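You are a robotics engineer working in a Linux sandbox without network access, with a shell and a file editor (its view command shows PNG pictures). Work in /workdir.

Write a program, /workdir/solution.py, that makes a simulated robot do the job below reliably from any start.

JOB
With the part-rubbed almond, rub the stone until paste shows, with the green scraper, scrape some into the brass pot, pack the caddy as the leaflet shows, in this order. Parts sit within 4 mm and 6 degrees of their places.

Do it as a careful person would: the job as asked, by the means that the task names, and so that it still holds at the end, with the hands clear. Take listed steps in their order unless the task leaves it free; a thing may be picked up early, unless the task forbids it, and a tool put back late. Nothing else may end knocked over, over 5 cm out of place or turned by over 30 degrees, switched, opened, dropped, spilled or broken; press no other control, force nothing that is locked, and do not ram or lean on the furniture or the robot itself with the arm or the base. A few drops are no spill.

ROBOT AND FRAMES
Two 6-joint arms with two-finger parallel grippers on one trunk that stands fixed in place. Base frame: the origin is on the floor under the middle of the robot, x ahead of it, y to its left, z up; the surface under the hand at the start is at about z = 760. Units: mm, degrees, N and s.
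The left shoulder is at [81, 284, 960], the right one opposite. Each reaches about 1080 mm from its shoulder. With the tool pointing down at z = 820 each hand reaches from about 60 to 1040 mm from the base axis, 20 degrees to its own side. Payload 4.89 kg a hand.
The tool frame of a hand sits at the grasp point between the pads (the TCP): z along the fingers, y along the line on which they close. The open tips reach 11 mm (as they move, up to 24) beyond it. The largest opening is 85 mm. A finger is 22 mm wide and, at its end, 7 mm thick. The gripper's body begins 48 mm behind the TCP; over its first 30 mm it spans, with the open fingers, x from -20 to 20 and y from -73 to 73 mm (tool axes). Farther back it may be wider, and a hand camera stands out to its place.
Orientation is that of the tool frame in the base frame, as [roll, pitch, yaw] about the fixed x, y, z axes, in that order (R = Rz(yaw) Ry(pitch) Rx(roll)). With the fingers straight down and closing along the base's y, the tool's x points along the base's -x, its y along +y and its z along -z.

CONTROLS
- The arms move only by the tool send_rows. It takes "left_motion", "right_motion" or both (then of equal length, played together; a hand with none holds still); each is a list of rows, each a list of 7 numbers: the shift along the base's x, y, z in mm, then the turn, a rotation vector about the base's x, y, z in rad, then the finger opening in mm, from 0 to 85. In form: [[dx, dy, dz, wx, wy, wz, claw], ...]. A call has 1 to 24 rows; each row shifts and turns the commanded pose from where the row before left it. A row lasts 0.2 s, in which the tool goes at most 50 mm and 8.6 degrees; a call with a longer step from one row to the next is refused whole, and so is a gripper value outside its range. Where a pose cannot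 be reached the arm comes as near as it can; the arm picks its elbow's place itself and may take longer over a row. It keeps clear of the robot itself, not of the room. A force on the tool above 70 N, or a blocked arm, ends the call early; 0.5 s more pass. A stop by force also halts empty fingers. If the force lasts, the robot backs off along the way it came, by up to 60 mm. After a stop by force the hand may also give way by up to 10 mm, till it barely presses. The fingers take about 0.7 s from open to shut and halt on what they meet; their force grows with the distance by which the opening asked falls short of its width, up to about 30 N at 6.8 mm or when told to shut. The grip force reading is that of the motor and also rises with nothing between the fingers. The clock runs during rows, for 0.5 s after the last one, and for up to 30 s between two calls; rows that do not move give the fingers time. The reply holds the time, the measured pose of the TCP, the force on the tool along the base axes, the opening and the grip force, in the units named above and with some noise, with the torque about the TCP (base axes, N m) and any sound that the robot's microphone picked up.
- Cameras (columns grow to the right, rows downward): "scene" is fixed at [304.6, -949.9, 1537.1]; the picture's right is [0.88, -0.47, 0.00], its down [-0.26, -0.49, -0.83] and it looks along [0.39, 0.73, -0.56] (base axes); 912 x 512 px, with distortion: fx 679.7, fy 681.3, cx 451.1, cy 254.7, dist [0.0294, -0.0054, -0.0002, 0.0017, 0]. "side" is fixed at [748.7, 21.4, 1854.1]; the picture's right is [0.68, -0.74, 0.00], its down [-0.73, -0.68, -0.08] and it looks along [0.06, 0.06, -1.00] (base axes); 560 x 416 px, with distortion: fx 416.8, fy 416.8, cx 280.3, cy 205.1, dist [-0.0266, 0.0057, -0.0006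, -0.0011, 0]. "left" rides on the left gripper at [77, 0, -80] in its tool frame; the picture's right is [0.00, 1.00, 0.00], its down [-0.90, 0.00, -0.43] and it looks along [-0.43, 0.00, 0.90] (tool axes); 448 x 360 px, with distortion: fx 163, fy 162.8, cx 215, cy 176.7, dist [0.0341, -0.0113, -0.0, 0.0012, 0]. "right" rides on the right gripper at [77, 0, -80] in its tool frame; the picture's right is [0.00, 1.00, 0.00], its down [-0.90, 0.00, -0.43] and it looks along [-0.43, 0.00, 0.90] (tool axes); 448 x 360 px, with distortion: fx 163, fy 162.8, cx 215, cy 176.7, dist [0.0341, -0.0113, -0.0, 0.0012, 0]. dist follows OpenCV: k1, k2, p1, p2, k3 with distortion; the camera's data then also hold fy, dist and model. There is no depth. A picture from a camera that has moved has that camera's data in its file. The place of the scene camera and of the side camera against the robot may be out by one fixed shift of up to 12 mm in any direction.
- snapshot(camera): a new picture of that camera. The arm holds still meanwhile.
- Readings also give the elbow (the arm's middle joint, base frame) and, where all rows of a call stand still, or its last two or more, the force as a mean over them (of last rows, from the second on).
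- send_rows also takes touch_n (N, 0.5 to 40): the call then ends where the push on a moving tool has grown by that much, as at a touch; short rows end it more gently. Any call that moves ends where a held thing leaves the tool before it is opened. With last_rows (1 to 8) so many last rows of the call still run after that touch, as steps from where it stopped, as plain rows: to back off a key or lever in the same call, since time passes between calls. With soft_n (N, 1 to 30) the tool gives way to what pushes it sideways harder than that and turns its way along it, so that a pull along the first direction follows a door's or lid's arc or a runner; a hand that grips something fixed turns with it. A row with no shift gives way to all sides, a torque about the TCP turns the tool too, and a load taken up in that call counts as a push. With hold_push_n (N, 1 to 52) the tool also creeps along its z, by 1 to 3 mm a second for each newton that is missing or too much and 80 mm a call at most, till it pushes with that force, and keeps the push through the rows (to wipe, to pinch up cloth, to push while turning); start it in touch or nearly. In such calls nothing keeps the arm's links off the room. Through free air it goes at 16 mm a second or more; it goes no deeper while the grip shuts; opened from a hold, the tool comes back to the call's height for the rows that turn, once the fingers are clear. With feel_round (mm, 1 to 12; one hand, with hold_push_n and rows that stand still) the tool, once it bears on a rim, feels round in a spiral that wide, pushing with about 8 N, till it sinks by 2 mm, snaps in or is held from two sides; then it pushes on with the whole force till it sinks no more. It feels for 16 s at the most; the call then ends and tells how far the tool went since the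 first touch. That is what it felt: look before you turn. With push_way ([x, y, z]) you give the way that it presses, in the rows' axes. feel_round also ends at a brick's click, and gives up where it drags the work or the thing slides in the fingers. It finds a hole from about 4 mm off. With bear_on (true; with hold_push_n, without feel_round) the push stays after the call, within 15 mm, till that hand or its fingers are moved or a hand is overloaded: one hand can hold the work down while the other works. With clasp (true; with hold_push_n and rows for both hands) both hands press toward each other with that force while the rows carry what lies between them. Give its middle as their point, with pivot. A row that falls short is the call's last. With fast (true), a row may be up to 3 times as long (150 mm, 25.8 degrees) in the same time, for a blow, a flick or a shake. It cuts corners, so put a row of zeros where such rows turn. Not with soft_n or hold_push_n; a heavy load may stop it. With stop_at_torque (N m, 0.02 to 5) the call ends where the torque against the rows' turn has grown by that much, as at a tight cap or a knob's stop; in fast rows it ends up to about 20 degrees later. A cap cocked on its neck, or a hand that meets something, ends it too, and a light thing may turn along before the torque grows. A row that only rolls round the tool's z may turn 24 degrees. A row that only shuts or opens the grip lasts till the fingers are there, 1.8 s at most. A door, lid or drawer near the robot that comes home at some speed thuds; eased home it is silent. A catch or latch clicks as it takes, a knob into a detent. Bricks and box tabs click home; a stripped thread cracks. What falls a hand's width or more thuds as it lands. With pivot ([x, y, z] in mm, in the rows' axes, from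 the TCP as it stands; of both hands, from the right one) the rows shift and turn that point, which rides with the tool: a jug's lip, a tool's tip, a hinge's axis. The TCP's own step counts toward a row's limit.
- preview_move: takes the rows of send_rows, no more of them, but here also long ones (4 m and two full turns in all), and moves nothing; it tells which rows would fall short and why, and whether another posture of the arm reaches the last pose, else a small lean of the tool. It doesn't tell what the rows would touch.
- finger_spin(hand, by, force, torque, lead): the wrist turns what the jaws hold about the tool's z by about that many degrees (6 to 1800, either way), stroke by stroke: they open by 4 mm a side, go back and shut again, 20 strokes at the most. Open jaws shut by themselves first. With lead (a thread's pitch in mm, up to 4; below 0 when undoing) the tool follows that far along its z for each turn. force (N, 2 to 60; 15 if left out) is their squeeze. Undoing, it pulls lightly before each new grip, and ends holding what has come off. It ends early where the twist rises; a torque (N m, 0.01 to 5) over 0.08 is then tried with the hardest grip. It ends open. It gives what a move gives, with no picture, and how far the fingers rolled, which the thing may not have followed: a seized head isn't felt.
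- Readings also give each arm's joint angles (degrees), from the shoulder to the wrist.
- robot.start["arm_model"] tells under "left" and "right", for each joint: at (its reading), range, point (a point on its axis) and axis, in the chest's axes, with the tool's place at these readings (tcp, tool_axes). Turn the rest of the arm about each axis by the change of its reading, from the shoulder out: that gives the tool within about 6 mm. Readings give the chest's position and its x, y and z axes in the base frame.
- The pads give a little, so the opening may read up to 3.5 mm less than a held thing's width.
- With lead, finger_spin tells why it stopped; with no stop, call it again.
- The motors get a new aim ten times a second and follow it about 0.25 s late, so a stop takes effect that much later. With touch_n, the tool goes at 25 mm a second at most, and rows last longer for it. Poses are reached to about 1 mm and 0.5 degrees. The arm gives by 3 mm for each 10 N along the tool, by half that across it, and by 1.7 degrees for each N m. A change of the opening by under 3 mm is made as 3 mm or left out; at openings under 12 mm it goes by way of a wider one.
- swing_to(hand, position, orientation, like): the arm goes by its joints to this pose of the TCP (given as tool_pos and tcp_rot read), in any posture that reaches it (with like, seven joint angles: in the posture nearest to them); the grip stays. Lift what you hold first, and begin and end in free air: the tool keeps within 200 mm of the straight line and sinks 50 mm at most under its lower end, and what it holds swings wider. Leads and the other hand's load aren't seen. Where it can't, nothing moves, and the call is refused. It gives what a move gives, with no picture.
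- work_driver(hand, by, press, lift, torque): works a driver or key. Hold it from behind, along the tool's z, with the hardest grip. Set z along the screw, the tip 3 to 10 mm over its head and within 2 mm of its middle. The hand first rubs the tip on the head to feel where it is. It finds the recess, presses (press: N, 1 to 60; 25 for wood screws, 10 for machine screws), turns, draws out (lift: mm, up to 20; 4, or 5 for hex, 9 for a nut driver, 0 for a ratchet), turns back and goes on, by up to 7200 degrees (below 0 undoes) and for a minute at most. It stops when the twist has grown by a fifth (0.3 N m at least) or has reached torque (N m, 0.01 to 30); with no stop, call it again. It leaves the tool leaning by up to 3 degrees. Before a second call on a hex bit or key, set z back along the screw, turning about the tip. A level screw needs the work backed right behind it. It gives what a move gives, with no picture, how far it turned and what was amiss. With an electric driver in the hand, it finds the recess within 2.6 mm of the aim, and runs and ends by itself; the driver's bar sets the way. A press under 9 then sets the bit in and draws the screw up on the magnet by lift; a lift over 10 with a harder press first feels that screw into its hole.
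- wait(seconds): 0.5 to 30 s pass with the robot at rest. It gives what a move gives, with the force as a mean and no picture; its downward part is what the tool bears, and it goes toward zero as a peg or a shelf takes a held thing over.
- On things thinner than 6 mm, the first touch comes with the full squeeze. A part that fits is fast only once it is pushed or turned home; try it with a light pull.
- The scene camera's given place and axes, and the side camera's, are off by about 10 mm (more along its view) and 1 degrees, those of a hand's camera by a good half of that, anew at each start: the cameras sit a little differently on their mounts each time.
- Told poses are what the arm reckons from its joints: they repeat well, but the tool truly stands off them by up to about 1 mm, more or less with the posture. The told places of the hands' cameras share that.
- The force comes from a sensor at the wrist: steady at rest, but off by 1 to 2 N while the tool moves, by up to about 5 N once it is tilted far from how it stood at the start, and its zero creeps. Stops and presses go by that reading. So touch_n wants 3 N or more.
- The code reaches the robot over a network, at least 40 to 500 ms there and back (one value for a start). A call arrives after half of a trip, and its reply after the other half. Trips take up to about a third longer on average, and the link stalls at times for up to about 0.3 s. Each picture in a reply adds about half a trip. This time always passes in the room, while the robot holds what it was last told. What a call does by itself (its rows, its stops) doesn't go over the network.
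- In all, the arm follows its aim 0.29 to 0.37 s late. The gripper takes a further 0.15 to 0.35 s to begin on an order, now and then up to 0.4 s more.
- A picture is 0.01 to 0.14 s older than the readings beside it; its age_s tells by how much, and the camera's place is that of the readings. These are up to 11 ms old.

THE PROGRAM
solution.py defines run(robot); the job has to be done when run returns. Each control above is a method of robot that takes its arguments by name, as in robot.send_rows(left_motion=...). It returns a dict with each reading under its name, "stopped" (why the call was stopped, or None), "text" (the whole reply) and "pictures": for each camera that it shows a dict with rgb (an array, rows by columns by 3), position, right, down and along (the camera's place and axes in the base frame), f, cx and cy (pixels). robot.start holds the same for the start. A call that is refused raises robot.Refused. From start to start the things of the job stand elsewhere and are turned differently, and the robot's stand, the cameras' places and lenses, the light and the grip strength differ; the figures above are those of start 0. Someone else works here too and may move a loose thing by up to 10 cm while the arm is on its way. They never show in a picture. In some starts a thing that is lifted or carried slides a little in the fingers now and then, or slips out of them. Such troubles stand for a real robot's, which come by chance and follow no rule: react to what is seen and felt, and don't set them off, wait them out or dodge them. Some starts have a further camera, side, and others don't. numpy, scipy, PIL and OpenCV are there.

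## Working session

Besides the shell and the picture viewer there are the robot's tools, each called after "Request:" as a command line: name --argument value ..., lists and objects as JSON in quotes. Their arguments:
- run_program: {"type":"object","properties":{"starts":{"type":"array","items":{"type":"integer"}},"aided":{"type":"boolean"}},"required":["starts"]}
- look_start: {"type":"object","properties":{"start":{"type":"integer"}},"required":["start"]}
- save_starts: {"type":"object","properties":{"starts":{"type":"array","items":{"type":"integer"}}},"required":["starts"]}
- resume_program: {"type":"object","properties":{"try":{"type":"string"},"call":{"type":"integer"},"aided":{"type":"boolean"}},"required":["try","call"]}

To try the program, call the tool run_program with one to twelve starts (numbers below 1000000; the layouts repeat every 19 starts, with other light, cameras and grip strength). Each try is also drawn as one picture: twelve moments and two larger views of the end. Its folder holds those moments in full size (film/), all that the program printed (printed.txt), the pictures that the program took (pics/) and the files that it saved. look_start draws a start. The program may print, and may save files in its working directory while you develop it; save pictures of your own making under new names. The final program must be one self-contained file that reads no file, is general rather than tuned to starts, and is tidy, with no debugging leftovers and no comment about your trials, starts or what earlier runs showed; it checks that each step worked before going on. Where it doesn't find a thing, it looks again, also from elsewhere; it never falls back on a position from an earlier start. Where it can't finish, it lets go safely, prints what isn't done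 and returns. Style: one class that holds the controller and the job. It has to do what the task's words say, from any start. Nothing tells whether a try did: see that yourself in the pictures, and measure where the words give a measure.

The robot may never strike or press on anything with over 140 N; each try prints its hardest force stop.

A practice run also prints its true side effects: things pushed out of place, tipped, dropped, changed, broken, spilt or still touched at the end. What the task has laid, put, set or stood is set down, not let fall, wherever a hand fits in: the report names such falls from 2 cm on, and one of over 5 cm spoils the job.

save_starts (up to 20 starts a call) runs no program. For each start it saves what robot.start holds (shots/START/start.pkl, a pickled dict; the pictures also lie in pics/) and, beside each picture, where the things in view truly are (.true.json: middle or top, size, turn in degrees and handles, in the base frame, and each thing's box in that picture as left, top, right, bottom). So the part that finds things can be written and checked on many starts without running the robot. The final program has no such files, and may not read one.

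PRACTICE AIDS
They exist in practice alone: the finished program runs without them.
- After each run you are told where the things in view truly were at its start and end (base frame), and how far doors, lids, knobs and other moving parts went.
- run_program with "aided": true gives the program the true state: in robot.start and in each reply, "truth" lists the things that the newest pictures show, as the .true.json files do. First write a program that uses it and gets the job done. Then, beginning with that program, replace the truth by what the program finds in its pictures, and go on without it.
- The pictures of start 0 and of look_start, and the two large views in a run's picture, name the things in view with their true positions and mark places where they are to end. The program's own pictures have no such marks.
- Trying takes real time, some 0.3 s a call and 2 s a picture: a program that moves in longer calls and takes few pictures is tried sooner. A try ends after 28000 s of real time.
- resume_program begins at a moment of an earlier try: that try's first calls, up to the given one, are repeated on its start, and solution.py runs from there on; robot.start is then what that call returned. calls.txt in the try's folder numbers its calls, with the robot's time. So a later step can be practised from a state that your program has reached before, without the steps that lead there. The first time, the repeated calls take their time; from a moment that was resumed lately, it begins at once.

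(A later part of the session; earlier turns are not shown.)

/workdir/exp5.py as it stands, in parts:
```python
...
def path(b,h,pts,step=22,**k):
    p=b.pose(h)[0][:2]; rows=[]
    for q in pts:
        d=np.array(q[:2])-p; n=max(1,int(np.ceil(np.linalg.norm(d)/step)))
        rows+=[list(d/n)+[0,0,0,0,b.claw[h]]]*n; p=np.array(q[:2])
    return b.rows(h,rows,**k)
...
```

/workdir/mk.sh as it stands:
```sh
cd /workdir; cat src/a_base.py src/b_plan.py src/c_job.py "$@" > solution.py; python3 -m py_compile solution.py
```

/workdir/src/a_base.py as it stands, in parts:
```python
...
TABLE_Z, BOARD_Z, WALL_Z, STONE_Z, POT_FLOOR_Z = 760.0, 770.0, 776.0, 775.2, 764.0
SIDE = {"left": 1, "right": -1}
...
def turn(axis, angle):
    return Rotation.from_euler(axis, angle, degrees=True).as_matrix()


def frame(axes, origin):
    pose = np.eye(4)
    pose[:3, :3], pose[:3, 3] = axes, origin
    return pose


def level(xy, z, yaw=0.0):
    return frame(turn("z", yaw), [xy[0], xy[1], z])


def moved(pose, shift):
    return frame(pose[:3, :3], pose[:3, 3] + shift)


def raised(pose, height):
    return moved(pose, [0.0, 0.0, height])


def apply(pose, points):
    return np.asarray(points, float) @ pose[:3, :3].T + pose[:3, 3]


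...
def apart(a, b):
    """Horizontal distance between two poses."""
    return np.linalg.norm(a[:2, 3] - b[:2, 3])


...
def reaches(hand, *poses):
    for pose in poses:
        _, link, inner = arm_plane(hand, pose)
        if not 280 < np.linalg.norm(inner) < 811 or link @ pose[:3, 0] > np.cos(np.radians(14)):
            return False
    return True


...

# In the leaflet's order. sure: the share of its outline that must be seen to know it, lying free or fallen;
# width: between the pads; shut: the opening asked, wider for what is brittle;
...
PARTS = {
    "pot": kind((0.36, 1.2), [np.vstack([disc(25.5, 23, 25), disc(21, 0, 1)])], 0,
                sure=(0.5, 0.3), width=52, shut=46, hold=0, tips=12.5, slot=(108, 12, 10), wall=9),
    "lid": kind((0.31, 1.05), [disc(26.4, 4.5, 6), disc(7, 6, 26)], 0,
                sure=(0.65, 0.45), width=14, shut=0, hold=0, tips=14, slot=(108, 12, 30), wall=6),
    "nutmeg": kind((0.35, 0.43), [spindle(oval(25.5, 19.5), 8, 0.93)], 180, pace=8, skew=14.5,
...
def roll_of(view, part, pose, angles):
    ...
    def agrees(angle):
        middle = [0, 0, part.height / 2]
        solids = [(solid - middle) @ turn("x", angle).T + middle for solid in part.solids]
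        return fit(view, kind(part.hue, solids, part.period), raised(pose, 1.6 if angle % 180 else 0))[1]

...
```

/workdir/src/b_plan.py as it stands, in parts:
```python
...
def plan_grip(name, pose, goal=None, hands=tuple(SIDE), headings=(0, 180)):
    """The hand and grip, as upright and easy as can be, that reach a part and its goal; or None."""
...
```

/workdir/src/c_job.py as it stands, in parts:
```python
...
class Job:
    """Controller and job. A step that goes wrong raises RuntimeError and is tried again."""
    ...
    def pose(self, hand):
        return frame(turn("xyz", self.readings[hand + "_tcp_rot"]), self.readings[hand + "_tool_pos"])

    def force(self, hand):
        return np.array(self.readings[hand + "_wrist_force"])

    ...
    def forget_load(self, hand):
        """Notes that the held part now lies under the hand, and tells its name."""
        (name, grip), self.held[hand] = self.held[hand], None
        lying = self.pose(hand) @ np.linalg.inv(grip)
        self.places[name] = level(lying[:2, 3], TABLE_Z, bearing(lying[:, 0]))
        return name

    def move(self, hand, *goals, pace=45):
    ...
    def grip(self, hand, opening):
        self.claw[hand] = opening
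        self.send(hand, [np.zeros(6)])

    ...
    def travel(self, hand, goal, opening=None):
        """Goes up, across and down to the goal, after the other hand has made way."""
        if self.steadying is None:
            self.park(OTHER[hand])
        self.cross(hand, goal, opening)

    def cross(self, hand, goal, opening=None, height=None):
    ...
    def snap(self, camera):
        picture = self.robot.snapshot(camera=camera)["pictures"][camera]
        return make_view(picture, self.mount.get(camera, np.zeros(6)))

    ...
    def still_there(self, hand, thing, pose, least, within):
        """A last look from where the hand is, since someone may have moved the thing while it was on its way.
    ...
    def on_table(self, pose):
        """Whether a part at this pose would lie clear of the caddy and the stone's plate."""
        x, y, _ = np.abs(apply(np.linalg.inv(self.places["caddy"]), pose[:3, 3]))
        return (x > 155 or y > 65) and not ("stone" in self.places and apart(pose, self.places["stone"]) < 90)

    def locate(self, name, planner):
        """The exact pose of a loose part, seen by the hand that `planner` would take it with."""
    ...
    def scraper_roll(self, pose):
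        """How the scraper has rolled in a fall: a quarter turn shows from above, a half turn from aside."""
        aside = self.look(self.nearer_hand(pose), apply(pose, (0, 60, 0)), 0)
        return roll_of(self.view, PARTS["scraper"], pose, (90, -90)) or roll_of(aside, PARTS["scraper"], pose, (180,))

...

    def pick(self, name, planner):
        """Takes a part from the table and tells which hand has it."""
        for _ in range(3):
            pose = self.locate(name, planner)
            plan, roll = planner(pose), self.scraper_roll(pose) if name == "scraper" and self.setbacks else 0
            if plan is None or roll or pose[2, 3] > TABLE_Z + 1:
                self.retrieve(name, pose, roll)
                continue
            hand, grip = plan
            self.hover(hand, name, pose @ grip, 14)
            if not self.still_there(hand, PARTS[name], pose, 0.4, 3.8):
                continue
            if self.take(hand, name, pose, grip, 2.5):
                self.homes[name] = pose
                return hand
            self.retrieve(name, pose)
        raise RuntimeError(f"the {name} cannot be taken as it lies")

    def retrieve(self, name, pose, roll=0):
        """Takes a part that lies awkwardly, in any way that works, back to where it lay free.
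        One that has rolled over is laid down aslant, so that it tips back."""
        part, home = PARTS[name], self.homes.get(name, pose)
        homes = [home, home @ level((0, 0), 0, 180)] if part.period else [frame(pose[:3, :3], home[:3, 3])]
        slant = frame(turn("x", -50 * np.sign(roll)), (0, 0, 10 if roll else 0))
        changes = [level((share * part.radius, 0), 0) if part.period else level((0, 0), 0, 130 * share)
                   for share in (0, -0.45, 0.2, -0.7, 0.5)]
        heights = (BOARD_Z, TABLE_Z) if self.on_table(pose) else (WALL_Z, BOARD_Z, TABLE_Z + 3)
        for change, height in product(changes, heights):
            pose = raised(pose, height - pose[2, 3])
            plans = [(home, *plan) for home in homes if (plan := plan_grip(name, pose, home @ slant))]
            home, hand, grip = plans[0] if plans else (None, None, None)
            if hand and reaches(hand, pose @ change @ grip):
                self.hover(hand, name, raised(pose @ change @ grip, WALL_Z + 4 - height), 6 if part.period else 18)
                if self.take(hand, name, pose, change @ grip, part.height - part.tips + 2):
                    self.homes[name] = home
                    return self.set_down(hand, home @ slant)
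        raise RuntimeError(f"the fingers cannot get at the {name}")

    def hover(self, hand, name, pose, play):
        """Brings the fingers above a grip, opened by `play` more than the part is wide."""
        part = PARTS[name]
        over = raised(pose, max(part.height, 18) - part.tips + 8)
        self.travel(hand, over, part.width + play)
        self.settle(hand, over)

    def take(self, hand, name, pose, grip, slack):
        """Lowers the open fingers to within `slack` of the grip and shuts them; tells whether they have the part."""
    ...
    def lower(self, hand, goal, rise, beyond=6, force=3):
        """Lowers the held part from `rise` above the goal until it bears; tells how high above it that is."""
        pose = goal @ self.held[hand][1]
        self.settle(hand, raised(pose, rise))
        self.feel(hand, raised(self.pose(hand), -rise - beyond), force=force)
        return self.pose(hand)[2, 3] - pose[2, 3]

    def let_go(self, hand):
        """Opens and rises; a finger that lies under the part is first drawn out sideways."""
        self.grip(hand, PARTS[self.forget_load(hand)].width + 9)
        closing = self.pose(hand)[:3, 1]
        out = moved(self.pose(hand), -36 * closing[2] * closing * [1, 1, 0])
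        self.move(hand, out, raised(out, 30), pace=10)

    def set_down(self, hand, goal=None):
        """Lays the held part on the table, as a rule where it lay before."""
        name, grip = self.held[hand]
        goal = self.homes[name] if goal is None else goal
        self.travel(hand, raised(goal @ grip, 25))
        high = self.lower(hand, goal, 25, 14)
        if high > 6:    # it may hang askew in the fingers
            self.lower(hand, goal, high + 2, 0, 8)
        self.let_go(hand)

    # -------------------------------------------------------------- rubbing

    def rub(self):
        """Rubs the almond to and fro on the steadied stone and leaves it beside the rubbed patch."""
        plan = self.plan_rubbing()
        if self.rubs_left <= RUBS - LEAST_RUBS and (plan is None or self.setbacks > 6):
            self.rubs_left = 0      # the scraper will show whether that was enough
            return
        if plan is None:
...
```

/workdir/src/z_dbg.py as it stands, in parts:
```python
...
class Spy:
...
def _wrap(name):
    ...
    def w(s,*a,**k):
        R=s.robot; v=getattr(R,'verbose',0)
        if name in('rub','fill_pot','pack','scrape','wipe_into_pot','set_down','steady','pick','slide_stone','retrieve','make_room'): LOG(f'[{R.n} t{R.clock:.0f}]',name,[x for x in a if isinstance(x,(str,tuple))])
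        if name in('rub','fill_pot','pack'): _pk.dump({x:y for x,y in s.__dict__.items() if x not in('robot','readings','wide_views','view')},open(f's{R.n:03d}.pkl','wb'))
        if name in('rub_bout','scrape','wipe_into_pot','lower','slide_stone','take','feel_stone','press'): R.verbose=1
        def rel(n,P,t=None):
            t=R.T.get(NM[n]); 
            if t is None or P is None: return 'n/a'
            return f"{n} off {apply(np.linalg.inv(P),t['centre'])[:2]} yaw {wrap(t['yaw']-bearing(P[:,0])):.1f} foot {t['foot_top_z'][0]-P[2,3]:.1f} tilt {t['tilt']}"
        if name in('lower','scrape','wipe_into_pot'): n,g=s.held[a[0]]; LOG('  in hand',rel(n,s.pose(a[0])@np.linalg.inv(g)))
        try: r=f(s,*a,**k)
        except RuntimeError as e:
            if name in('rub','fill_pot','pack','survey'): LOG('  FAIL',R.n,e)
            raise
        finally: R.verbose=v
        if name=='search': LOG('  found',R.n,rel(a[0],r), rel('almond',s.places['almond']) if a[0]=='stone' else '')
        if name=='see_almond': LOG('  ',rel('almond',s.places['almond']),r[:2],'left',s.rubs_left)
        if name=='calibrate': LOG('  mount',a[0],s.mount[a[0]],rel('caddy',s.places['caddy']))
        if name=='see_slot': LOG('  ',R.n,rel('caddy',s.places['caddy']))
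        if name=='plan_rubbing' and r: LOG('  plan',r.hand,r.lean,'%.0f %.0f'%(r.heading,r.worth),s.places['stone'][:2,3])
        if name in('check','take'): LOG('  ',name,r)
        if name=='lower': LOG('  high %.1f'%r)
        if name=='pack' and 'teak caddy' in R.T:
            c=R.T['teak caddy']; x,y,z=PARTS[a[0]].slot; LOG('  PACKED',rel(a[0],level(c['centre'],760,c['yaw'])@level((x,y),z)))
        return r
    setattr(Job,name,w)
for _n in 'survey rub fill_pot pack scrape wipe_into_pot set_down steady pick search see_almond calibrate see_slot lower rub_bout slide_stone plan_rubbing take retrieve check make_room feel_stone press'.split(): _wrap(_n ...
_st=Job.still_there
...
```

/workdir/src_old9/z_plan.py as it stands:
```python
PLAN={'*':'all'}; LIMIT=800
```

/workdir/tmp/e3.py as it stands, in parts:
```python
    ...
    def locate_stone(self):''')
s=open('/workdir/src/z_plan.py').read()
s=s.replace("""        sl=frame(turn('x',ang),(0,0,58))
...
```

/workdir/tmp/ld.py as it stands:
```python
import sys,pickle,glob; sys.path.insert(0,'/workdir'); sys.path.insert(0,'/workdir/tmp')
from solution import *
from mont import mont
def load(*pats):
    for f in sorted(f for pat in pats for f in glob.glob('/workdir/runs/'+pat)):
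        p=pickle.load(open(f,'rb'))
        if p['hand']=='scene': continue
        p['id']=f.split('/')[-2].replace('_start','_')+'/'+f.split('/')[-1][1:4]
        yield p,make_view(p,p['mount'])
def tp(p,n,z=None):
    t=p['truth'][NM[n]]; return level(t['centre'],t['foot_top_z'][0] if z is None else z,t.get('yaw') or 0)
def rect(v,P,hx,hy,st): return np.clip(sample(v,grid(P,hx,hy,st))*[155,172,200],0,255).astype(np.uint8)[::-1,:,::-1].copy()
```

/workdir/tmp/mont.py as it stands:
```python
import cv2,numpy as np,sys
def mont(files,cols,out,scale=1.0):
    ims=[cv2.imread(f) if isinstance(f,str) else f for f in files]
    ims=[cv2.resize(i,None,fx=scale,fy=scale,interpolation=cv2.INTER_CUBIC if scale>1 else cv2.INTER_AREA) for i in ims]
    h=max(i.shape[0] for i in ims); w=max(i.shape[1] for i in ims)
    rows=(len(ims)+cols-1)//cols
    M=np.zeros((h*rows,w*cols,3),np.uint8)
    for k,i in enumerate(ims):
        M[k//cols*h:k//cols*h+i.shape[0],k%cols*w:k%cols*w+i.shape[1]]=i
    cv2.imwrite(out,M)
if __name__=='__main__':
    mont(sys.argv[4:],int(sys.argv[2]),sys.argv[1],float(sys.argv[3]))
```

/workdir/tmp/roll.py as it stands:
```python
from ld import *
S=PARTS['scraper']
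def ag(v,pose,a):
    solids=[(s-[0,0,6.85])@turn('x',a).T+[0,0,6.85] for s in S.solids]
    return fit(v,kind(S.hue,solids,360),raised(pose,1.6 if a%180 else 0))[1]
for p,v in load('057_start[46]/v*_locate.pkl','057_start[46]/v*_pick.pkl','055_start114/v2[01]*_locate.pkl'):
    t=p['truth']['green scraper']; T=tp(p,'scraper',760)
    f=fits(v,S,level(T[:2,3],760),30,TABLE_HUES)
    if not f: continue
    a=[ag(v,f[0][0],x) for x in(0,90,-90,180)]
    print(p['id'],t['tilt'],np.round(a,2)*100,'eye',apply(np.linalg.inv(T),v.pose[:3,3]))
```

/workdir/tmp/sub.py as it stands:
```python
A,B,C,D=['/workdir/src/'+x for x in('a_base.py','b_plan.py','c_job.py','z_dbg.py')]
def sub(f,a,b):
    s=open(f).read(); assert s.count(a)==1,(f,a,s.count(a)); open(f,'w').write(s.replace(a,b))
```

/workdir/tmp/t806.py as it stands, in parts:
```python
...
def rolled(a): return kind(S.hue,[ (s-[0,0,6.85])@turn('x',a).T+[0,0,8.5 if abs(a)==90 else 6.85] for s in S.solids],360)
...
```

Request:
run_program --starts '[0,8,4,6]' --aided true

```text
start 0: the program ran to its end; ended at 497 s after 258 calls; force stops 0; side effects: none; picture: runs/058_start0/film.png
truly, at the start (base frame, mm): part-rubbed almond middle [961.0, 70.0, 779.0], turned 171.0 degrees; rubbing stone middle [958.0, 85.0, 769.0], turned -67.0 degrees; green scraper middle [708.0, 241.0, 767.0], turned 0.0 degrees; brass pot middle [893.0, -111.0, 773.0], turned -72.0 degrees; teak caddy middle [707.0, 11.0, 769.0], turned -106.0 degrees; face-pack spatula middle [695.0, -299.0, 764.0], turned 83.0 degrees; sandalwood stick middle [670.0, 304.0, 768.0], turned 15.0 degrees; turmeric root middle [709.0, 370.0, 767.0], turned 26.0 degrees; nutmeg middle [697.0, 415.0, 769.0], turned -7.0 degrees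; pot lid middle [798.0, -243.0, 773.0], turned -61.0 degrees; small steel bowl middle [905.0, -219.0, 775.0], turned -87.0 degrees; almond middle [832.0, 394.0, 764.0], turned 33.0 degrees; almond middle [833.0, 247.0, 764.0], turned -47.0 degrees; left table drawer middle [711.0, 343.0, 645.0], slid to 0.0 (shut 0.0, open 300.0)
truly, at the end (base frame, mm): part-rubbed almond middle [909.0, 140.0, 779.0], turned 172.0 degrees; rubbing stone middle [902.0, 117.0, 769.0], turned -69.0 degrees; green scraper middle [709.0, 241.0, 767.0], turned 0.0 degrees; brass pot middle [893.0, -111.0, 773.0], turned -72.0 degrees; teak caddy middle [707.0, 11.0, 769.0], turned -106.0 degrees; face-pack spatula middle [695.0, -299.0, 764.0], turned 83.0 degrees; sandalwood stick middle [670.0, 304.0, 768.0], turned 15.0 degrees; turmeric root middle [709.0, 370.0, 767.0], turned 26.0 degrees; nutmeg middle [697.0, 415.0, 769.0], turned -7.0 degrees; pot lid middle [798.0, -243.0, 773.0], turned -61.0 degrees
truly, parts that move: left table drawer slides from 0 (shut) to 300 (open) mm: 0 at the start, 0 to 0 on the way, 0 at the end; right table drawer slides from 0 (shut) to 300 (open) mm: 0 at the start, 0 to 0 on the way, 0 at the end
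193 the fingers cannot get at the scraper
256 the scraper cannot be taken as it lies

start 8: the program ran to its end; ended at 483 s after 224 calls; force stops 0; side effects: none; picture: runs/058_start8/film.png
truly, at the start (base frame, mm): part-rubbed almond middle [933.0, -2.0, 779.0], turned 143.0 degrees; rubbing stone middle [937.0, 12.0, 769.0], turned -95.0 degrees; green scraper middle [657.0, 200.0, 767.0], turned 0.0 degrees; brass pot middle [809.0, -135.0, 773.0], turned -100.0 degrees; teak caddy middle [676.0, -18.0, 769.0], turned -84.0 degrees; face-pack spatula middle [683.0, -356.0, 764.0], turned -155.0 degrees; sandalwood stick middle [701.0, 253.0, 768.0], turned 10.0 degrees; turmeric root middle [731.0, 310.0, 767.0], turned -33.0 degrees; nutmeg middle [716.0, 366.0, 769.0], turned 0.0 degrees; pot lid middle [685.0, -228.0, 773.0], turned -97.0 degrees; almond middle [820.0, 190.0, 764.0], turned -51.0 degrees; almond middle [829.0, 337.0, 764.0], turned 29.0 degrees; almond middle [856.0, 253.0, 768.0], turned 104.0 degrees; wide steel bowl middle [872.0, 250.0, 776.0], turned -91.0 degrees; almond middle [871.0, 236.0, 768.0], turned -71.0 degrees; almond middle [875.0, 265.0, 768.0], turned 79.0 degrees
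truly, at the end (base frame, mm): part-rubbed almond middle [854.0, -58.0, 779.0], turned 146.0 degrees; rubbing stone middle [870.0, -26.0, 769.0], turned -95.0 degrees; green scraper middle [657.0, 199.0, 767.0], turned 0.0 degrees; brass pot middle [809.0, -135.0, 773.0], turned -100.0 degrees; teak caddy middle [676.0, -18.0, 769.0], turned -84.0 degrees; face-pack spatula middle [683.0, -356.0, 764.0], turned -155.0 degrees; sandalwood stick middle [701.0, 253.0, 768.0], turned 10.0 degrees; turmeric root middle [731.0, 310.0, 767.0], turned -33.0 degrees; nutmeg middle [716.0, 366.0, 769.0], turned 0.0 degrees; pot lid middle [685.0, -228.0, 773.0], turned -97.0 degrees
truly, parts that move: right table drawer slides from 0 (shut) to 300 (open) mm: 0 at the start, 0 to 0 on the way, 0 at the end
160 the scraper cannot be taken as it lies
222 the scraper cannot be taken as it lies

start 4: the program ran to its end; ended at 271 s after 123 calls; force stops 0; side effects: none; picture: runs/058_start4/film.png
truly, at the start (base frame, mm): part-rubbed almond middle [884.0, -7.0, 779.0], turned 166.0 degrees; rubbing stone middle [882.0, 8.0, 769.0], turned -72.0 degrees; green scraper middle [600.0, 193.0, 767.0], turned -10.0 degrees; brass pot middle [818.0, -152.0, 773.0], turned -70.0 degrees; teak caddy middle [613.0, -37.0, 769.0], turned -70.0 degrees; face-pack spatula middle [710.0, -356.0, 764.0], turned 107.0 degrees; sandalwood stick middle [592.0, 259.0, 768.0], turned 7.0 degrees; turmeric root middle [630.0, 319.0, 767.0], turned 33.0 degrees; nutmeg middle [639.0, 373.0, 769.0], turned 23.0 degrees; pot lid middle [661.0, -251.0, 773.0], turned -91.0 degrees; almond middle [745.0, 349.0, 764.0], turned 34.0 degrees; almond middle [780.0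, 269.0, 768.0], turned 109.0 degrees; almond middle [749.0, 202.0, 764.0], turned -46.0 degrees; wide steel bowl middle [795.0, 266.0, 776.0], turned -86.0 degrees; almond middle [797.0, 282.0, 768.0], turned 84.0 degrees; almond middle [796.0, 252.0, 768.0], turned -66.0 degrees
truly, at the end (base frame, mm): part-rubbed almond middle [884.0, -7.0, 779.0], turned 166.0 degrees; rubbing stone middle [882.0, 8.0, 769.0], turned -72.0 degrees; green scraper middle [600.0, 199.0, 767.0], turned -8.0 degrees; brass pot middle [818.0, -152.0, 773.0], turned -70.0 degrees; teak caddy middle [613.0, -37.0, 769.0], turned -70.0 degrees; face-pack spatula middle [710.0, -356.0, 764.0], turned 107.0 degrees; sandalwood stick middle [598.0, 299.0, 768.0], turned 3.0 degrees; turmeric root middle [630.0, 323.0, 767.0], turned 22.0 degrees; nutmeg middle [653.0, -65.0, 779.0], turned -72.0 degrees; pot lid middle [661.0, -251.0, 773.0], turned -91.0 degrees; almond middle [749.0, 202.0, 764.0], turned -46.0 degrees; almond middle [780.0, 269.0, 768.0], turned 109.0 degrees; almond middle [745.0, 349.0, 764.0], turned 34.0 degrees; almond middle [796.0, 252.0, 768.0], turned -66.0 degrees; wide steel bowl middle [795.0, 266.0, 776.0], turned -86.0 degrees; almond middle [797.0, 282.0, 768.0], turned 84.0 degrees
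dropped 68 [507.0, 155.0, 767.0] -49.0 180
after 123 [600.0, 199.0, 767.0] -8.0 0

start 6: the program ran to its end; ended at 228 s after 97 calls; force stops 0; side effects: none; picture: runs/058_start6/film.png
truly, at the start (base frame, mm): part-rubbed almond middle [886.0, -241.0, 779.0], turned 152.0 degrees; rubbing stone middle [887.0, -227.0, 769.0], turned -86.0 degrees; green scraper middle [631.0, -20.0, 767.0], turned -6.0 degrees; brass pot middle [791.0, -370.0, 773.0], turned -94.0 degrees; teak caddy middle [604.0, -221.0, 769.0], turned -60.0 degrees; face-pack spatula middle [614.0, -547.0, 764.0], turned 13.0 degrees; sandalwood stick middle [644.0, 42.0, 768.0], turned -158.0 degrees; turmeric root middle [692.0, 118.0, 767.0], turned -23.0 degrees; nutmeg middle [660.0, 177.0, 769.0], turned -11.0 degrees; pot lid middle [628.0, -462.0, 773.0], turned -88.0 degrees; almond middle [790.0, 132.0, 764.0], turned 26.0 degrees; small steel bowl middle [795.0, -486.0, 775.0], turned -94.0 degrees; almond middle [814.0, 48.0, 768.0], turned 101.0 degrees; almond middle [775.0, -14.0, 764.0], turned -54.0 degrees; wide steel bowl middle [829.0, 43.0, 776.0], turned -94.0 degrees; almond middle [833.0, 59.0, 768.0], turned 76.0 degrees
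truly, at the end (base frame, mm): part-rubbed almond middle [886.0, -241.0, 779.0], turned 152.0 degrees; rubbing stone middle [887.0, -227.0, 769.0], turned -86.0 degrees; green scraper middle [630.0, -28.0, 769.0], turned -8.0 degrees; brass pot middle [791.0, -370.0, 773.0], turned -94.0 degrees; teak caddy middle [604.0, -221.0, 769.0], turned -60.0 degrees; face-pack spatula middle [614.0, -547.0, 764.0], turned 13.0 degrees; sandalwood stick middle [646.0, 54.0, 768.0], turned -159.0 degrees; turmeric root middle [692.0, 118.0, 767.0], turned -23.0 degrees; nutmeg middle [649.0, -242.0, 779.0], turned -60.0 degrees; pot lid middle [628.0, -462.0, 773.0], turned -88.0 degrees; almond middle [775.0, -14.0, 764.0], turned -54.0 degrees; left table drawer middle [664.0, 94.0, 645.0], slid to 0.0 (shut 0.0, open 300.0); almond middle [814.0, 48.0, 768.0], turned 101.0 degrees; almond middle [829.0, 29.0, 768.0], turned -74.0 degrees; wide steel bowl middle [829.0, 43.0, 776.0], turned -94.0 degrees; almond middle [790.0, 132.0, 764.0], turned 26.0 degrees
truly, parts that move: right table drawer slides from 0 (shut) to 300 (open) mm: 0 at the start, 0 to 0 on the way, 0 at the end; left table drawer slides from 0 (shut) to 300 (open) mm: 0 at the start, 0 to 0 on the way, 0 at the end
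dropped 59 [631.0, -20.0, 769.0] -27.0 90
after 97 [630.0, -28.0, 769.0] -8.0 90
```

```bash
cd /workdir && python3 - <<'E'
import sys; sys.path.insert(0,'tmp')
from ld import *
for r in ('058_start4','058_start6'):
  last=None
  for p,v in load(r+'/v*.pkl'):
    T=p['truth']; a=T['green scraper']; b=T['sandalwood stick']; k=(a['centre'],a['yaw'],a['tilt'],b['centre'])
    if k!=last: print(p['id'],p['hand'],*k)
    last=k
for x,y in ((708,241),(657,200),(800,300),(760,340),(600,300)):
    print(x,y,[ ''.join(h[0] if plan_grip('scraper',level((x,y),760,yaw),None,(h,),(180,)) else '-' for yaw in range(-180,180,10)) for h in SIDE])
E
grep -v "^     " runs/058_start6/log.txt | tail -22 | cut -c1-120; tail -22 runs/058_start6/log.txt | grep "^     " | cut -c1-100
```

```text
058_4/003 right [600.0, 193.0, 767.0] -10.0 0 [592.0, 259.0, 768.0]
058_4/065 right [507.0, 155.0, 767.0] -49.0 180 [593.0, 263.0, 768.0]
058_4/088 right [598.0, 197.0, 769.0] -10.0 90 [596.0, 284.0, 768.0]
058_4/106 right [600.0, 198.0, 767.0] -9.0 0 [598.0, 299.0, 768.0]
058_4/123 right [600.0, 199.0, 767.0] -8.0 0 [598.0, 299.0, 768.0]
058_6/003 right [631.0, -20.0, 767.0] -6.0 0 [644.0, 42.0, 768.0]
058_6/059 right [631.0, -20.0, 769.0] -27.0 90 [644.0, 42.0, 768.0]
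058_6/079 right [630.0, -28.0, 769.0] -7.0 90 [646.0, 54.0, 768.0]
058_6/097 right [630.0, -28.0, 769.0] -8.0 90 [646.0, 54.0, 768.0]
708 241 ['lllllllllllllllll--lllllllllllllllll', 'rrrrrrrrrrrrr--rrrrrr---rrrrrrr--rrr']
657 200 ['llllllllllllllll---lllllllllllllllll', 'rrrrrrrrrrrrrrrrrrrrr---rrrrrrrrrrrr']
800 300 ['lllllllllllllllll---llllllllllllllll', '------------------------------------']
760 340 ['llllllllllllllllll--llllllllllllllll', '------------------------------------']
600 300 ['lllllllllllllllll---llllllllllllllll', 'rrrrrrrrrrrrrrrrrrrrrr--rrrrrrrrrrrr']
  in hand nutmeg off [ 0.4 -0.3] yaw -0.2 foot -0.3 tilt 0
  high 1.7
   sits True
   check True
  PACKED nutmeg off [0.7 0.5] yaw 0.0 foot 0.0 tilt 0
[43 t99] pick ['scraper']
  found 45 scraper off [-0.6 -0.7] yaw 0.3 foot 0.0 tilt 0 
   take True
  found 59 scraper off [-1.6  0.9] yaw 1.2 foot -3.0 tilt 90 
[59 t132] pick ['scraper']
  found 61 scraper off [-1.9  0.7] yaw 0.7 foot -3.0 tilt 90 
[63 t141] retrieve ['scraper']
   take True
[69 t157] set_down ['left']
  in hand scraper off [-1.3  0.7] yaw 1.8 foot -14.2 tilt 41
  high 3.4
  found 79 scraper off [-0.9  0.4] yaw 1.5 foot -3.0 tilt 90 
   take True
[86 t200] set_down ['right']
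  in hand scraper off [-0.9 -0.2] yaw -0.1 foot -4.1 tilt 91
  high 0.2
  found 97 scraper off [-1.1  0.2] yaw 1.3 foot -3.0 tilt 90 
     68 [625.0, -17.7, 796.6] [-0.7, -0.4, 0.8] 19.7 0.0 
     69 [625.1, -17.7, 796.6] [-0.6, -0.5, 0.7] 13.9 23.5 
     72 [625.9, 1.9, 812.2] [-0.4, 0.9, -0.7] 13.9 23.8 
     73 [626.0, 1.7, 790.5] [-0.3, 1.3, -0.6] 13.9 23.4 touch
     85 [623.1, -27.5, 786.4] [0.1, -0.2, 0.6] 28.1 0.1 
     86 [623.0, -27.4, 786.2] [0.1, 0.0, 0.8] 13.9 23.5 
     89 [623.0, -27.8, 811.1] [-0.2, -0.3, 0.7] 13.9 23.7 
     90 [622.2, -26.9, 811.0] [0.2, -0.1, 0.2] 13.9 23.6 
     91 [622.5, -26.7, 786.4] [0.0, -0.2, 0.9] 13.9 23.6 touch
```

```bash
cd /workdir && sed -i "s#load(.*):#load('058_start6/v0[678]*.pkl','058_start4/v0[6-9]*.pkl'):#" tmp/roll.py && python3 tmp/roll.py; python3 - <<'E'
import sys; sys.path.insert(0,'tmp')
from ld import *
mont([rect(v,raised(tp(p,'scraper',760),8),80,35,0.3) for p,v in load('058_start6/v06[13]*.pkl','058_start6/v079*.pkl','058_start6/v081*.pkl')],2,'tmp/a.png')
E
```

```text
058_4/065 180 [55. 44. 54. 49.] eye [ 39.3 104.  175.5]
058_4/068 180 [95. 69. 64. 95.] eye [ -9.5   0.5 175.5]
058_4/070 180 [95. 61. 63. 92.] eye [ 15.7   4.2 175.1]
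058_4/073 180 [63. 58. 61. 78.] eye [ -6.9  47.  172. ]
058_4/088 90 [72. 86. 58. 67.] eye [ 13.6   0.  175. ]
058_4/091 90 [69. 63. 58. 58.] eye [-14.4  55.5 171.2]
058_6/061 90 [72. 84. 58. 66.] eye [ 20.6  -0.6 166.9]
058_6/063 90 [65. 67. 51. 56.] eye [-13.8  50.3 166.5]
058_6/079 90 [65. 73. 59. 68.] eye [ 18.2   9.2 167.5]
058_6/081 90 [73. 67. 58. 63.] eye [-16.5  55.9 168. ]
058_6/084 90 [44. 30. 42. 40.] eye [ 70.4  -1.  122.1]
```

View /workdir/tmp/a.png

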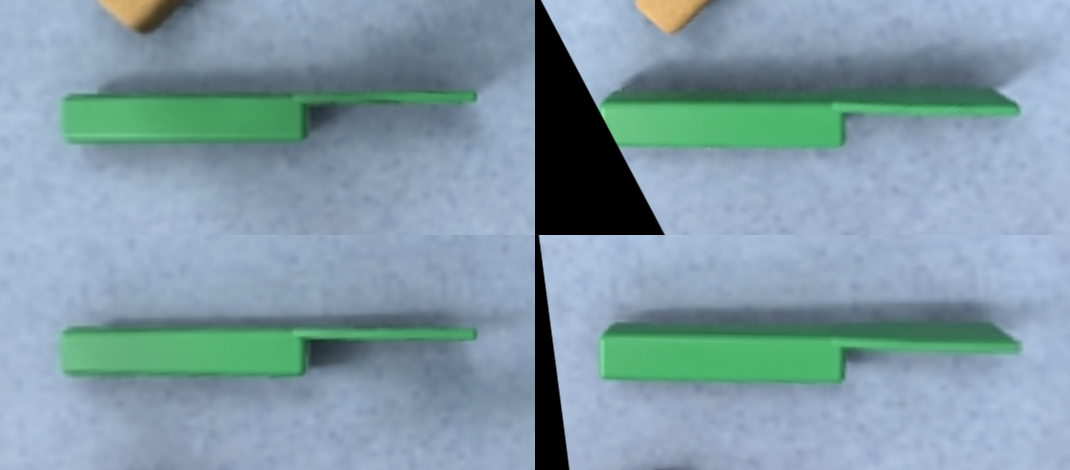

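```bash
cd /workdir && sed -n 70,80p runs/058_start6/calls.txt; cat > tmp/z_res.py <<'E'
def run(robot):
    spy=Spy(robot); spy.job=job=Job(spy); h='left'; job.claw[h]=0
    def st(tag):
        job.snap(h); t=spy.T['green scraper']; print(tag,t['centre'],t['yaw'],t['tilt'],'tip',apply(job.pose(h),(0,0,24)),job.force(h),job.readings[h+'_finger_gap'])
    st('0'); job.grip(h,23); st('open')
    c=job.pose(h)[:3,1]
    for k in range(3): job.move(h,moved(job.pose(h),-12*c[2]*c*[1,1,0])); st('out')
    job.move(h,raised(job.pose(h),30),pace=10); st('up')
E
sh mk.sh src/z_dbg.py tmp/z_res.py
```

```text
70 158.7 s send_rows
71 161.9 s send_rows
72 163.2 s send_rows
73 166.9 s send_rows
74 168.6 s send_rows
75 170.8 s send_rows
76 172.3 s send_rows
77 176.2 s send_rows
78 181.7 s send_rows
79 182.1 s snapshot
80 187.9 s send_rows
```

Request:
resume_program --try "058_start6" --call 73 --aided true

```text
start 6: the program ran to its end; ended at 178 s after 11 calls; force stops 0; side effects: none; picture: runs/059_start6/film.png
truly, at the start (base frame, mm): part-rubbed almond middle [886.0, -241.0, 779.0], turned 152.0 degrees; rubbing stone middle [887.0, -227.0, 769.0], turned -86.0 degrees; green scraper middle [631.0, -20.0, 767.0], turned -6.0 degrees; brass pot middle [791.0, -370.0, 773.0], turned -94.0 degrees; teak caddy middle [604.0, -221.0, 769.0], turned -60.0 degrees; face-pack spatula middle [614.0, -547.0, 764.0], turned 13.0 degrees; sandalwood stick middle [644.0, 42.0, 768.0], turned -158.0 degrees; turmeric root middle [692.0, 118.0, 767.0], turned -23.0 degrees; nutmeg middle [660.0, 177.0, 769.0], turned -11.0 degrees; pot lid middle [628.0, -462.0, 773.0], turned -88.0 degrees; almond middle [790.0, 132.0, 764.0], turned 26.0 degrees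; small steel bowl middle [795.0, -486.0, 775.0], turned -94.0 degrees; almond middle [814.0, 48.0, 768.0], turned 101.0 degrees; almond middle [775.0, -14.0, 764.0], turned -54.0 degrees; wide steel bowl middle [829.0, 43.0, 776.0], turned -94.0 degrees; almond middle [833.0, 59.0, 768.0], turned 76.0 degrees
truly, at the end (base frame, mm): part-rubbed almond middle [886.0, -241.0, 779.0], turned 152.0 degrees; rubbing stone middle [887.0, -227.0, 769.0], turned -86.0 degrees; green scraper middle [630.0, -27.0, 769.0], turned -7.0 degrees; brass pot middle [791.0, -370.0, 773.0], turned -94.0 degrees; teak caddy middle [604.0, -221.0, 769.0], turned -60.0 degrees; face-pack spatula middle [614.0, -547.0, 764.0], turned 13.0 degrees; sandalwood stick middle [646.0, 54.0, 768.0], turned -159.0 degrees; turmeric root middle [692.0, 118.0, 767.0], turned -23.0 degrees; nutmeg middle [649.0, -242.0, 779.0], turned -60.0 degrees; pot lid middle [628.0, -462.0, 773.0], turned -88.0 degrees; almond middle [775.0, -14.0, 764.0], turned -54.0 degrees; left table drawer middle [664.0, 94.0, 645.0], slid to 0.0 (shut 0.0, open 300.0); almond middle [814.0, 48.0, 768.0], turned 101.0 degrees; almond middle [790.0, 132.0, 764.0], turned 26.0 degrees; almond middle [829.0, 29.0, 768.0], turned -74.0 degrees; wide steel bowl middle [829.0, 43.0, 776.0], turned -94.0 degrees
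truly, parts that move: right table drawer slides from 0 (shut) to 300 (open) mm: 0 at the start, 0 to 0 on the way, 0 at the end; left table drawer slides from 0 (shut) to 300 (open) mm: 0 at the start, 0 to 0 on the way, 0 at the end
0 [630.0, -20.0, 773.0] -5.0 41 tip [624.  -16.6 775.1] [-0.3  1.3 -0.6] 13.9
open [630.0, -27.0, 769.0] -7.0 90 tip [624.3 -17.  777.7] [-0.4 -0.2  6. ] 21.5
out [630.0, -27.0, 769.0] -7.0 90 tip [624.6 -12.2 777.5] [-1.1 -2.   6.3] 21.5
out [630.0, -27.0, 769.0] -7.0 90 tip [625.6  -5.4 777.2] [-1.4 -1.6  5.2] 21.5
out [630.0, -27.0, 769.0] -7.0 90 tip [625.7   0.  777.2] [-0.4 -1.3  5. ] 21.5
up [630.0, -27.0, 769.0] -7.0 90 tip [626.2   1.  805.2] [-1.1  1.3 -1.4] 23.2
```

```bash
cd /workdir && sed -i "s/job.grip(h,23)/job.grip(h,16)/" tmp/z_res.py && sh mk.sh src/z_dbg.py tmp/z_res.py
```

```text
(no output)
```

Request:
resume_program --try "058_start6" --call 73 --aided true

```text
start 6: the program ran to its end; ended at 178 s after 11 calls; force stops 0; side effects: none; picture: runs/060_start6/film.png
truly, at the start (base frame, mm): part-rubbed almond middle [886.0, -241.0, 779.0], turned 152.0 degrees; rubbing stone middle [887.0, -227.0, 769.0], turned -86.0 degrees; green scraper middle [631.0, -20.0, 767.0], turned -6.0 degrees; brass pot middle [791.0, -370.0, 773.0], turned -94.0 degrees; teak caddy middle [604.0, -221.0, 769.0], turned -60.0 degrees; face-pack spatula middle [614.0, -547.0, 764.0], turned 13.0 degrees; sandalwood stick middle [644.0, 42.0, 768.0], turned -158.0 degrees; turmeric root middle [692.0, 118.0, 767.0], turned -23.0 degrees; nutmeg middle [660.0, 177.0, 769.0], turned -11.0 degrees; pot lid middle [628.0, -462.0, 773.0], turned -88.0 degrees; almond middle [790.0, 132.0, 764.0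], turned 26.0 degrees; small steel bowl middle [795.0, -486.0, 775.0], turned -94.0 degrees; almond middle [814.0, 48.0, 768.0], turned 101.0 degrees; almond middle [775.0, -14.0, 764.0], turned -54.0 degrees; wide steel bowl middle [829.0, 43.0, 776.0], turned -94.0 degrees; almond middle [833.0, 59.0, 768.0], turned 76.0 degrees
truly, at the end (base frame, mm): part-rubbed almond middle [886.0, -241.0, 779.0], turned 152.0 degrees; rubbing stone middle [887.0, -227.0, 769.0], turned -86.0 degrees; green scraper middle [630.0, -27.0, 769.0], turned -6.0 degrees; brass pot middle [791.0, -370.0, 773.0], turned -94.0 degrees; teak caddy middle [604.0, -221.0, 769.0], turned -60.0 degrees; face-pack spatula middle [614.0, -547.0, 764.0], turned 13.0 degrees; sandalwood stick middle [646.0, 60.0, 768.0], turned -158.0 degrees; turmeric root middle [692.0, 118.0, 767.0], turned -23.0 degrees; nutmeg middle [649.0, -242.0, 779.0], turned -60.0 degrees; pot lid middle [628.0, -462.0, 773.0], turned -88.0 degrees; almond middle [775.0, -14.0, 764.0], turned -54.0 degrees; left table drawer middle [664.0, 94.0, 645.0], slid to 0.0 (shut 0.0, open 300.0); almond middle [814.0, 48.0, 768.0], turned 101.0 degrees; almond middle [790.0, 132.0, 764.0], turned 26.0 degrees; almond middle [829.0, 29.0, 768.0], turned -74.0 degrees; wide steel bowl middle [829.0, 43.0, 776.0], turned -94.0 degrees
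truly, parts that move: left table drawer slides from 0 (shut) to 300 (open) mm: 0 at the start, 0 to 0 on the way, 0 at the end
0 [630.0, -20.0, 773.0] -5.0 41 tip [624.  -16.6 775.1] [-0.3  1.3 -0.6] 13.9
open [630.0, -27.0, 769.0] -6.0 90 tip [624.1 -16.5 776. ] [-0.5  0.5  1.4] 15.7
out [630.0, -27.0, 769.0] -6.0 90 tip [624.8 -11.3 775.9] [-0.3 -0.4  2.5] 15.1
out [630.0, -27.0, 769.0] -6.0 90 tip [624.9  -4.8 775.7] [-0.5  0.5  2.8] 15.1
out [630.0, -27.0, 769.0] -6.0 90 tip [625.6   0.5 775.7] [-0.1 -1.1  3.5] 14.8
up [630.0, -27.0, 769.0] -6.0 90 tip [625.6   1.1 805.3] [-0.5  1.3 -1.6] 15.9
```

```bash
cd /workdir && cat > tmp/e4.py <<'E'
from sub import *
s=open(C).read()
a=s.index('    def pick(self'); b=s.index('    def hover(self')
s=s[:a]+'''    def pick(self, name, planner):
        """Takes a part from the table and tells which hand has it."""
        for _ in range(4):
            pose = self.locate(name, planner)
            plan = planner(pose)
            roll = self.scraper_roll(pose) if name == "scraper" and name in self.homes and self.setbacks else 0
            if roll and apart(pose, self.homes[name]) < 15:
                self.turn_scraper(pose, roll)
            elif roll or plan is None or pose[2, 3] > TABLE_Z + 1:
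                self.retrieve(name, pose, planner)
            else:
                hand, grip = plan
                self.hover(hand, name, pose @ grip, 14)
                if not self.still_there(hand, PARTS[name], pose, 0.4, 3.8):
                    continue
                if self.take(hand, name, pose, grip, 2.5):
                    self.homes[name] = pose
                    return hand
                self.retrieve(name, pose, planner)
        raise RuntimeError(f"the {name} cannot be taken as it lies")

    def retrieve(self, name, pose, planner):
        """Takes a part that lies awkwardly, in any way that works, back to where it lay free.
        It is laid end for end if only that suits the hand or the planner."""
        part, home = PARTS[name], self.homes.get(name, pose)
        homes = [home, home @ level((0, 0), 0, 180)] if part.period else [frame(pose[:3, :3], home[:3, 3])]
        homes.sort(key=lambda home: planner(home) is None)
        changes = [level((share * part.radius, 0), 0) if part.period else level((0, 0), 0, 130 * share)
                   for share in (0, -0.45, 0.2, -0.7, 0.5)]
        heights = (BOARD_Z, TABLE_Z) if self.on_table(pose) else (WALL_Z, BOARD_Z, TABLE_Z + 3)
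        for change, height in product(changes, heights):
            pose = raised(pose, height - pose[2, 3])
            plans = [(home, *plan) for home in homes if (plan := plan_grip(name, pose, home))]
            home, hand, grip = plans[0] if plans else (None, None, None)
            if hand and reaches(hand, pose @ change @ grip):
                self.hover(hand, name, raised(pose @ change @ grip, WALL_Z + 4 - height), 6 if part.period else 18)
                if self.take(hand, name, pose, change @ grip, part.height - part.tips + 2):
                    self.homes[name] = home
                    return self.set_down(hand)
        raise RuntimeError(f"the fingers cannot get at the {name}")

    def turn_scraper(self, pose, roll):
        """Passes the scraper from the left hand to the right one, which holds it a quarter turn farther round."""
        meeting, back = level(pose[:2, 3], TABLE_Z + 45, 0 if roll > 0 else 180), level((-36, 0), 0)
        given, taken = (meeting @ rolled(PARTS["scraper"], angle * np.sign(roll)) for angle in (-45, 45))
        giver = plan_grip("scraper", pose @ back, given @ back, ("left",))
        taker = plan_grip("scraper", taken, self.homes["scraper"], ("right",))
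        if giver and taker:
            self.hover("left", "scraper", pose @ back @ giver[1], 14)
            if self.take("left", "scraper", pose, back @ giver[1], 2.5):
                self.travel("left", given @ self.held["left"][1])
                self.cross("right", taken @ raised(taker[1], 28), 30)
                if self.take("right", "scraper", taken, taker[1], 2.5):
                    self.let_go("left")
                    return self.set_down("right")
        raise RuntimeError("the scraper cannot be turned over")

'''+s[b:]
a=s.index('    def let_go(self'); b=s.index('    # -------------------------------------------------------------- rubbing')
s=s[:a]+'''    def let_go(self, hand):
        """Opens the fingers and draws them up along the part's sides."""
        self.grip(hand, PARTS[self.forget_load(hand)].width + 9)
        closing = self.pose(hand)[:3, 1]
        up = [0, 0, 1] - closing[2] * closing
        self.move(hand, moved(self.pose(hand), 30 * up / up[2]), pace=10)

    def set_down(self, hand):
        """Lays the held part back on the table."""
        name, grip = self.held[hand]
        self.travel(hand, raised(self.homes[name] @ grip, 25))
        high = self.lower(hand, self.homes[name], 25, 14)
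        if high > 6:    # it may hang askew in the fingers
            self.lower(hand, self.homes[name], high + 2, 0, 8)
        self.let_go(hand)

'''+s[b:]
open(C,'w').write(s)
sub(A,'''        middle = [0, 0, part.height / 2]
        solids = [(solid - middle) @ turn("x", angle).T + middle for solid in part.solids]
''','''        solids = [apply(rolled(part, angle), solid) for solid in part.solids]
''')
sub(A,'''# In the leaflet's order.''','''def rolled(part, angle):
    """The change of pose by which a part rolls about its length."""
    return frame(turn("x", angle), [0, 0, part.height / 2]) @ level((0, 0), -part.height / 2)


# In the leaflet's order.''')
sub(D,"'retrieve','make_room'","'retrieve','make_room','turn_scraper'")
sub(D,"feel_stone press'.split()","feel_stone press turn_scraper'.split()")
s=open('/workdir/src/z_plan.py').read()
s=s[:s.index('PLAN=')]+'PLAN={0:lefty,8:lefty,4:side,6:side,12:side}; LIMIT=800\n'
open('/workdir/src/z_plan.py','w').write(s)
E
cd tmp && python3 e4.py && cd .. && sh mk.sh src/z_dbg.py src/z_plan.py
```

```text
(no output)
```

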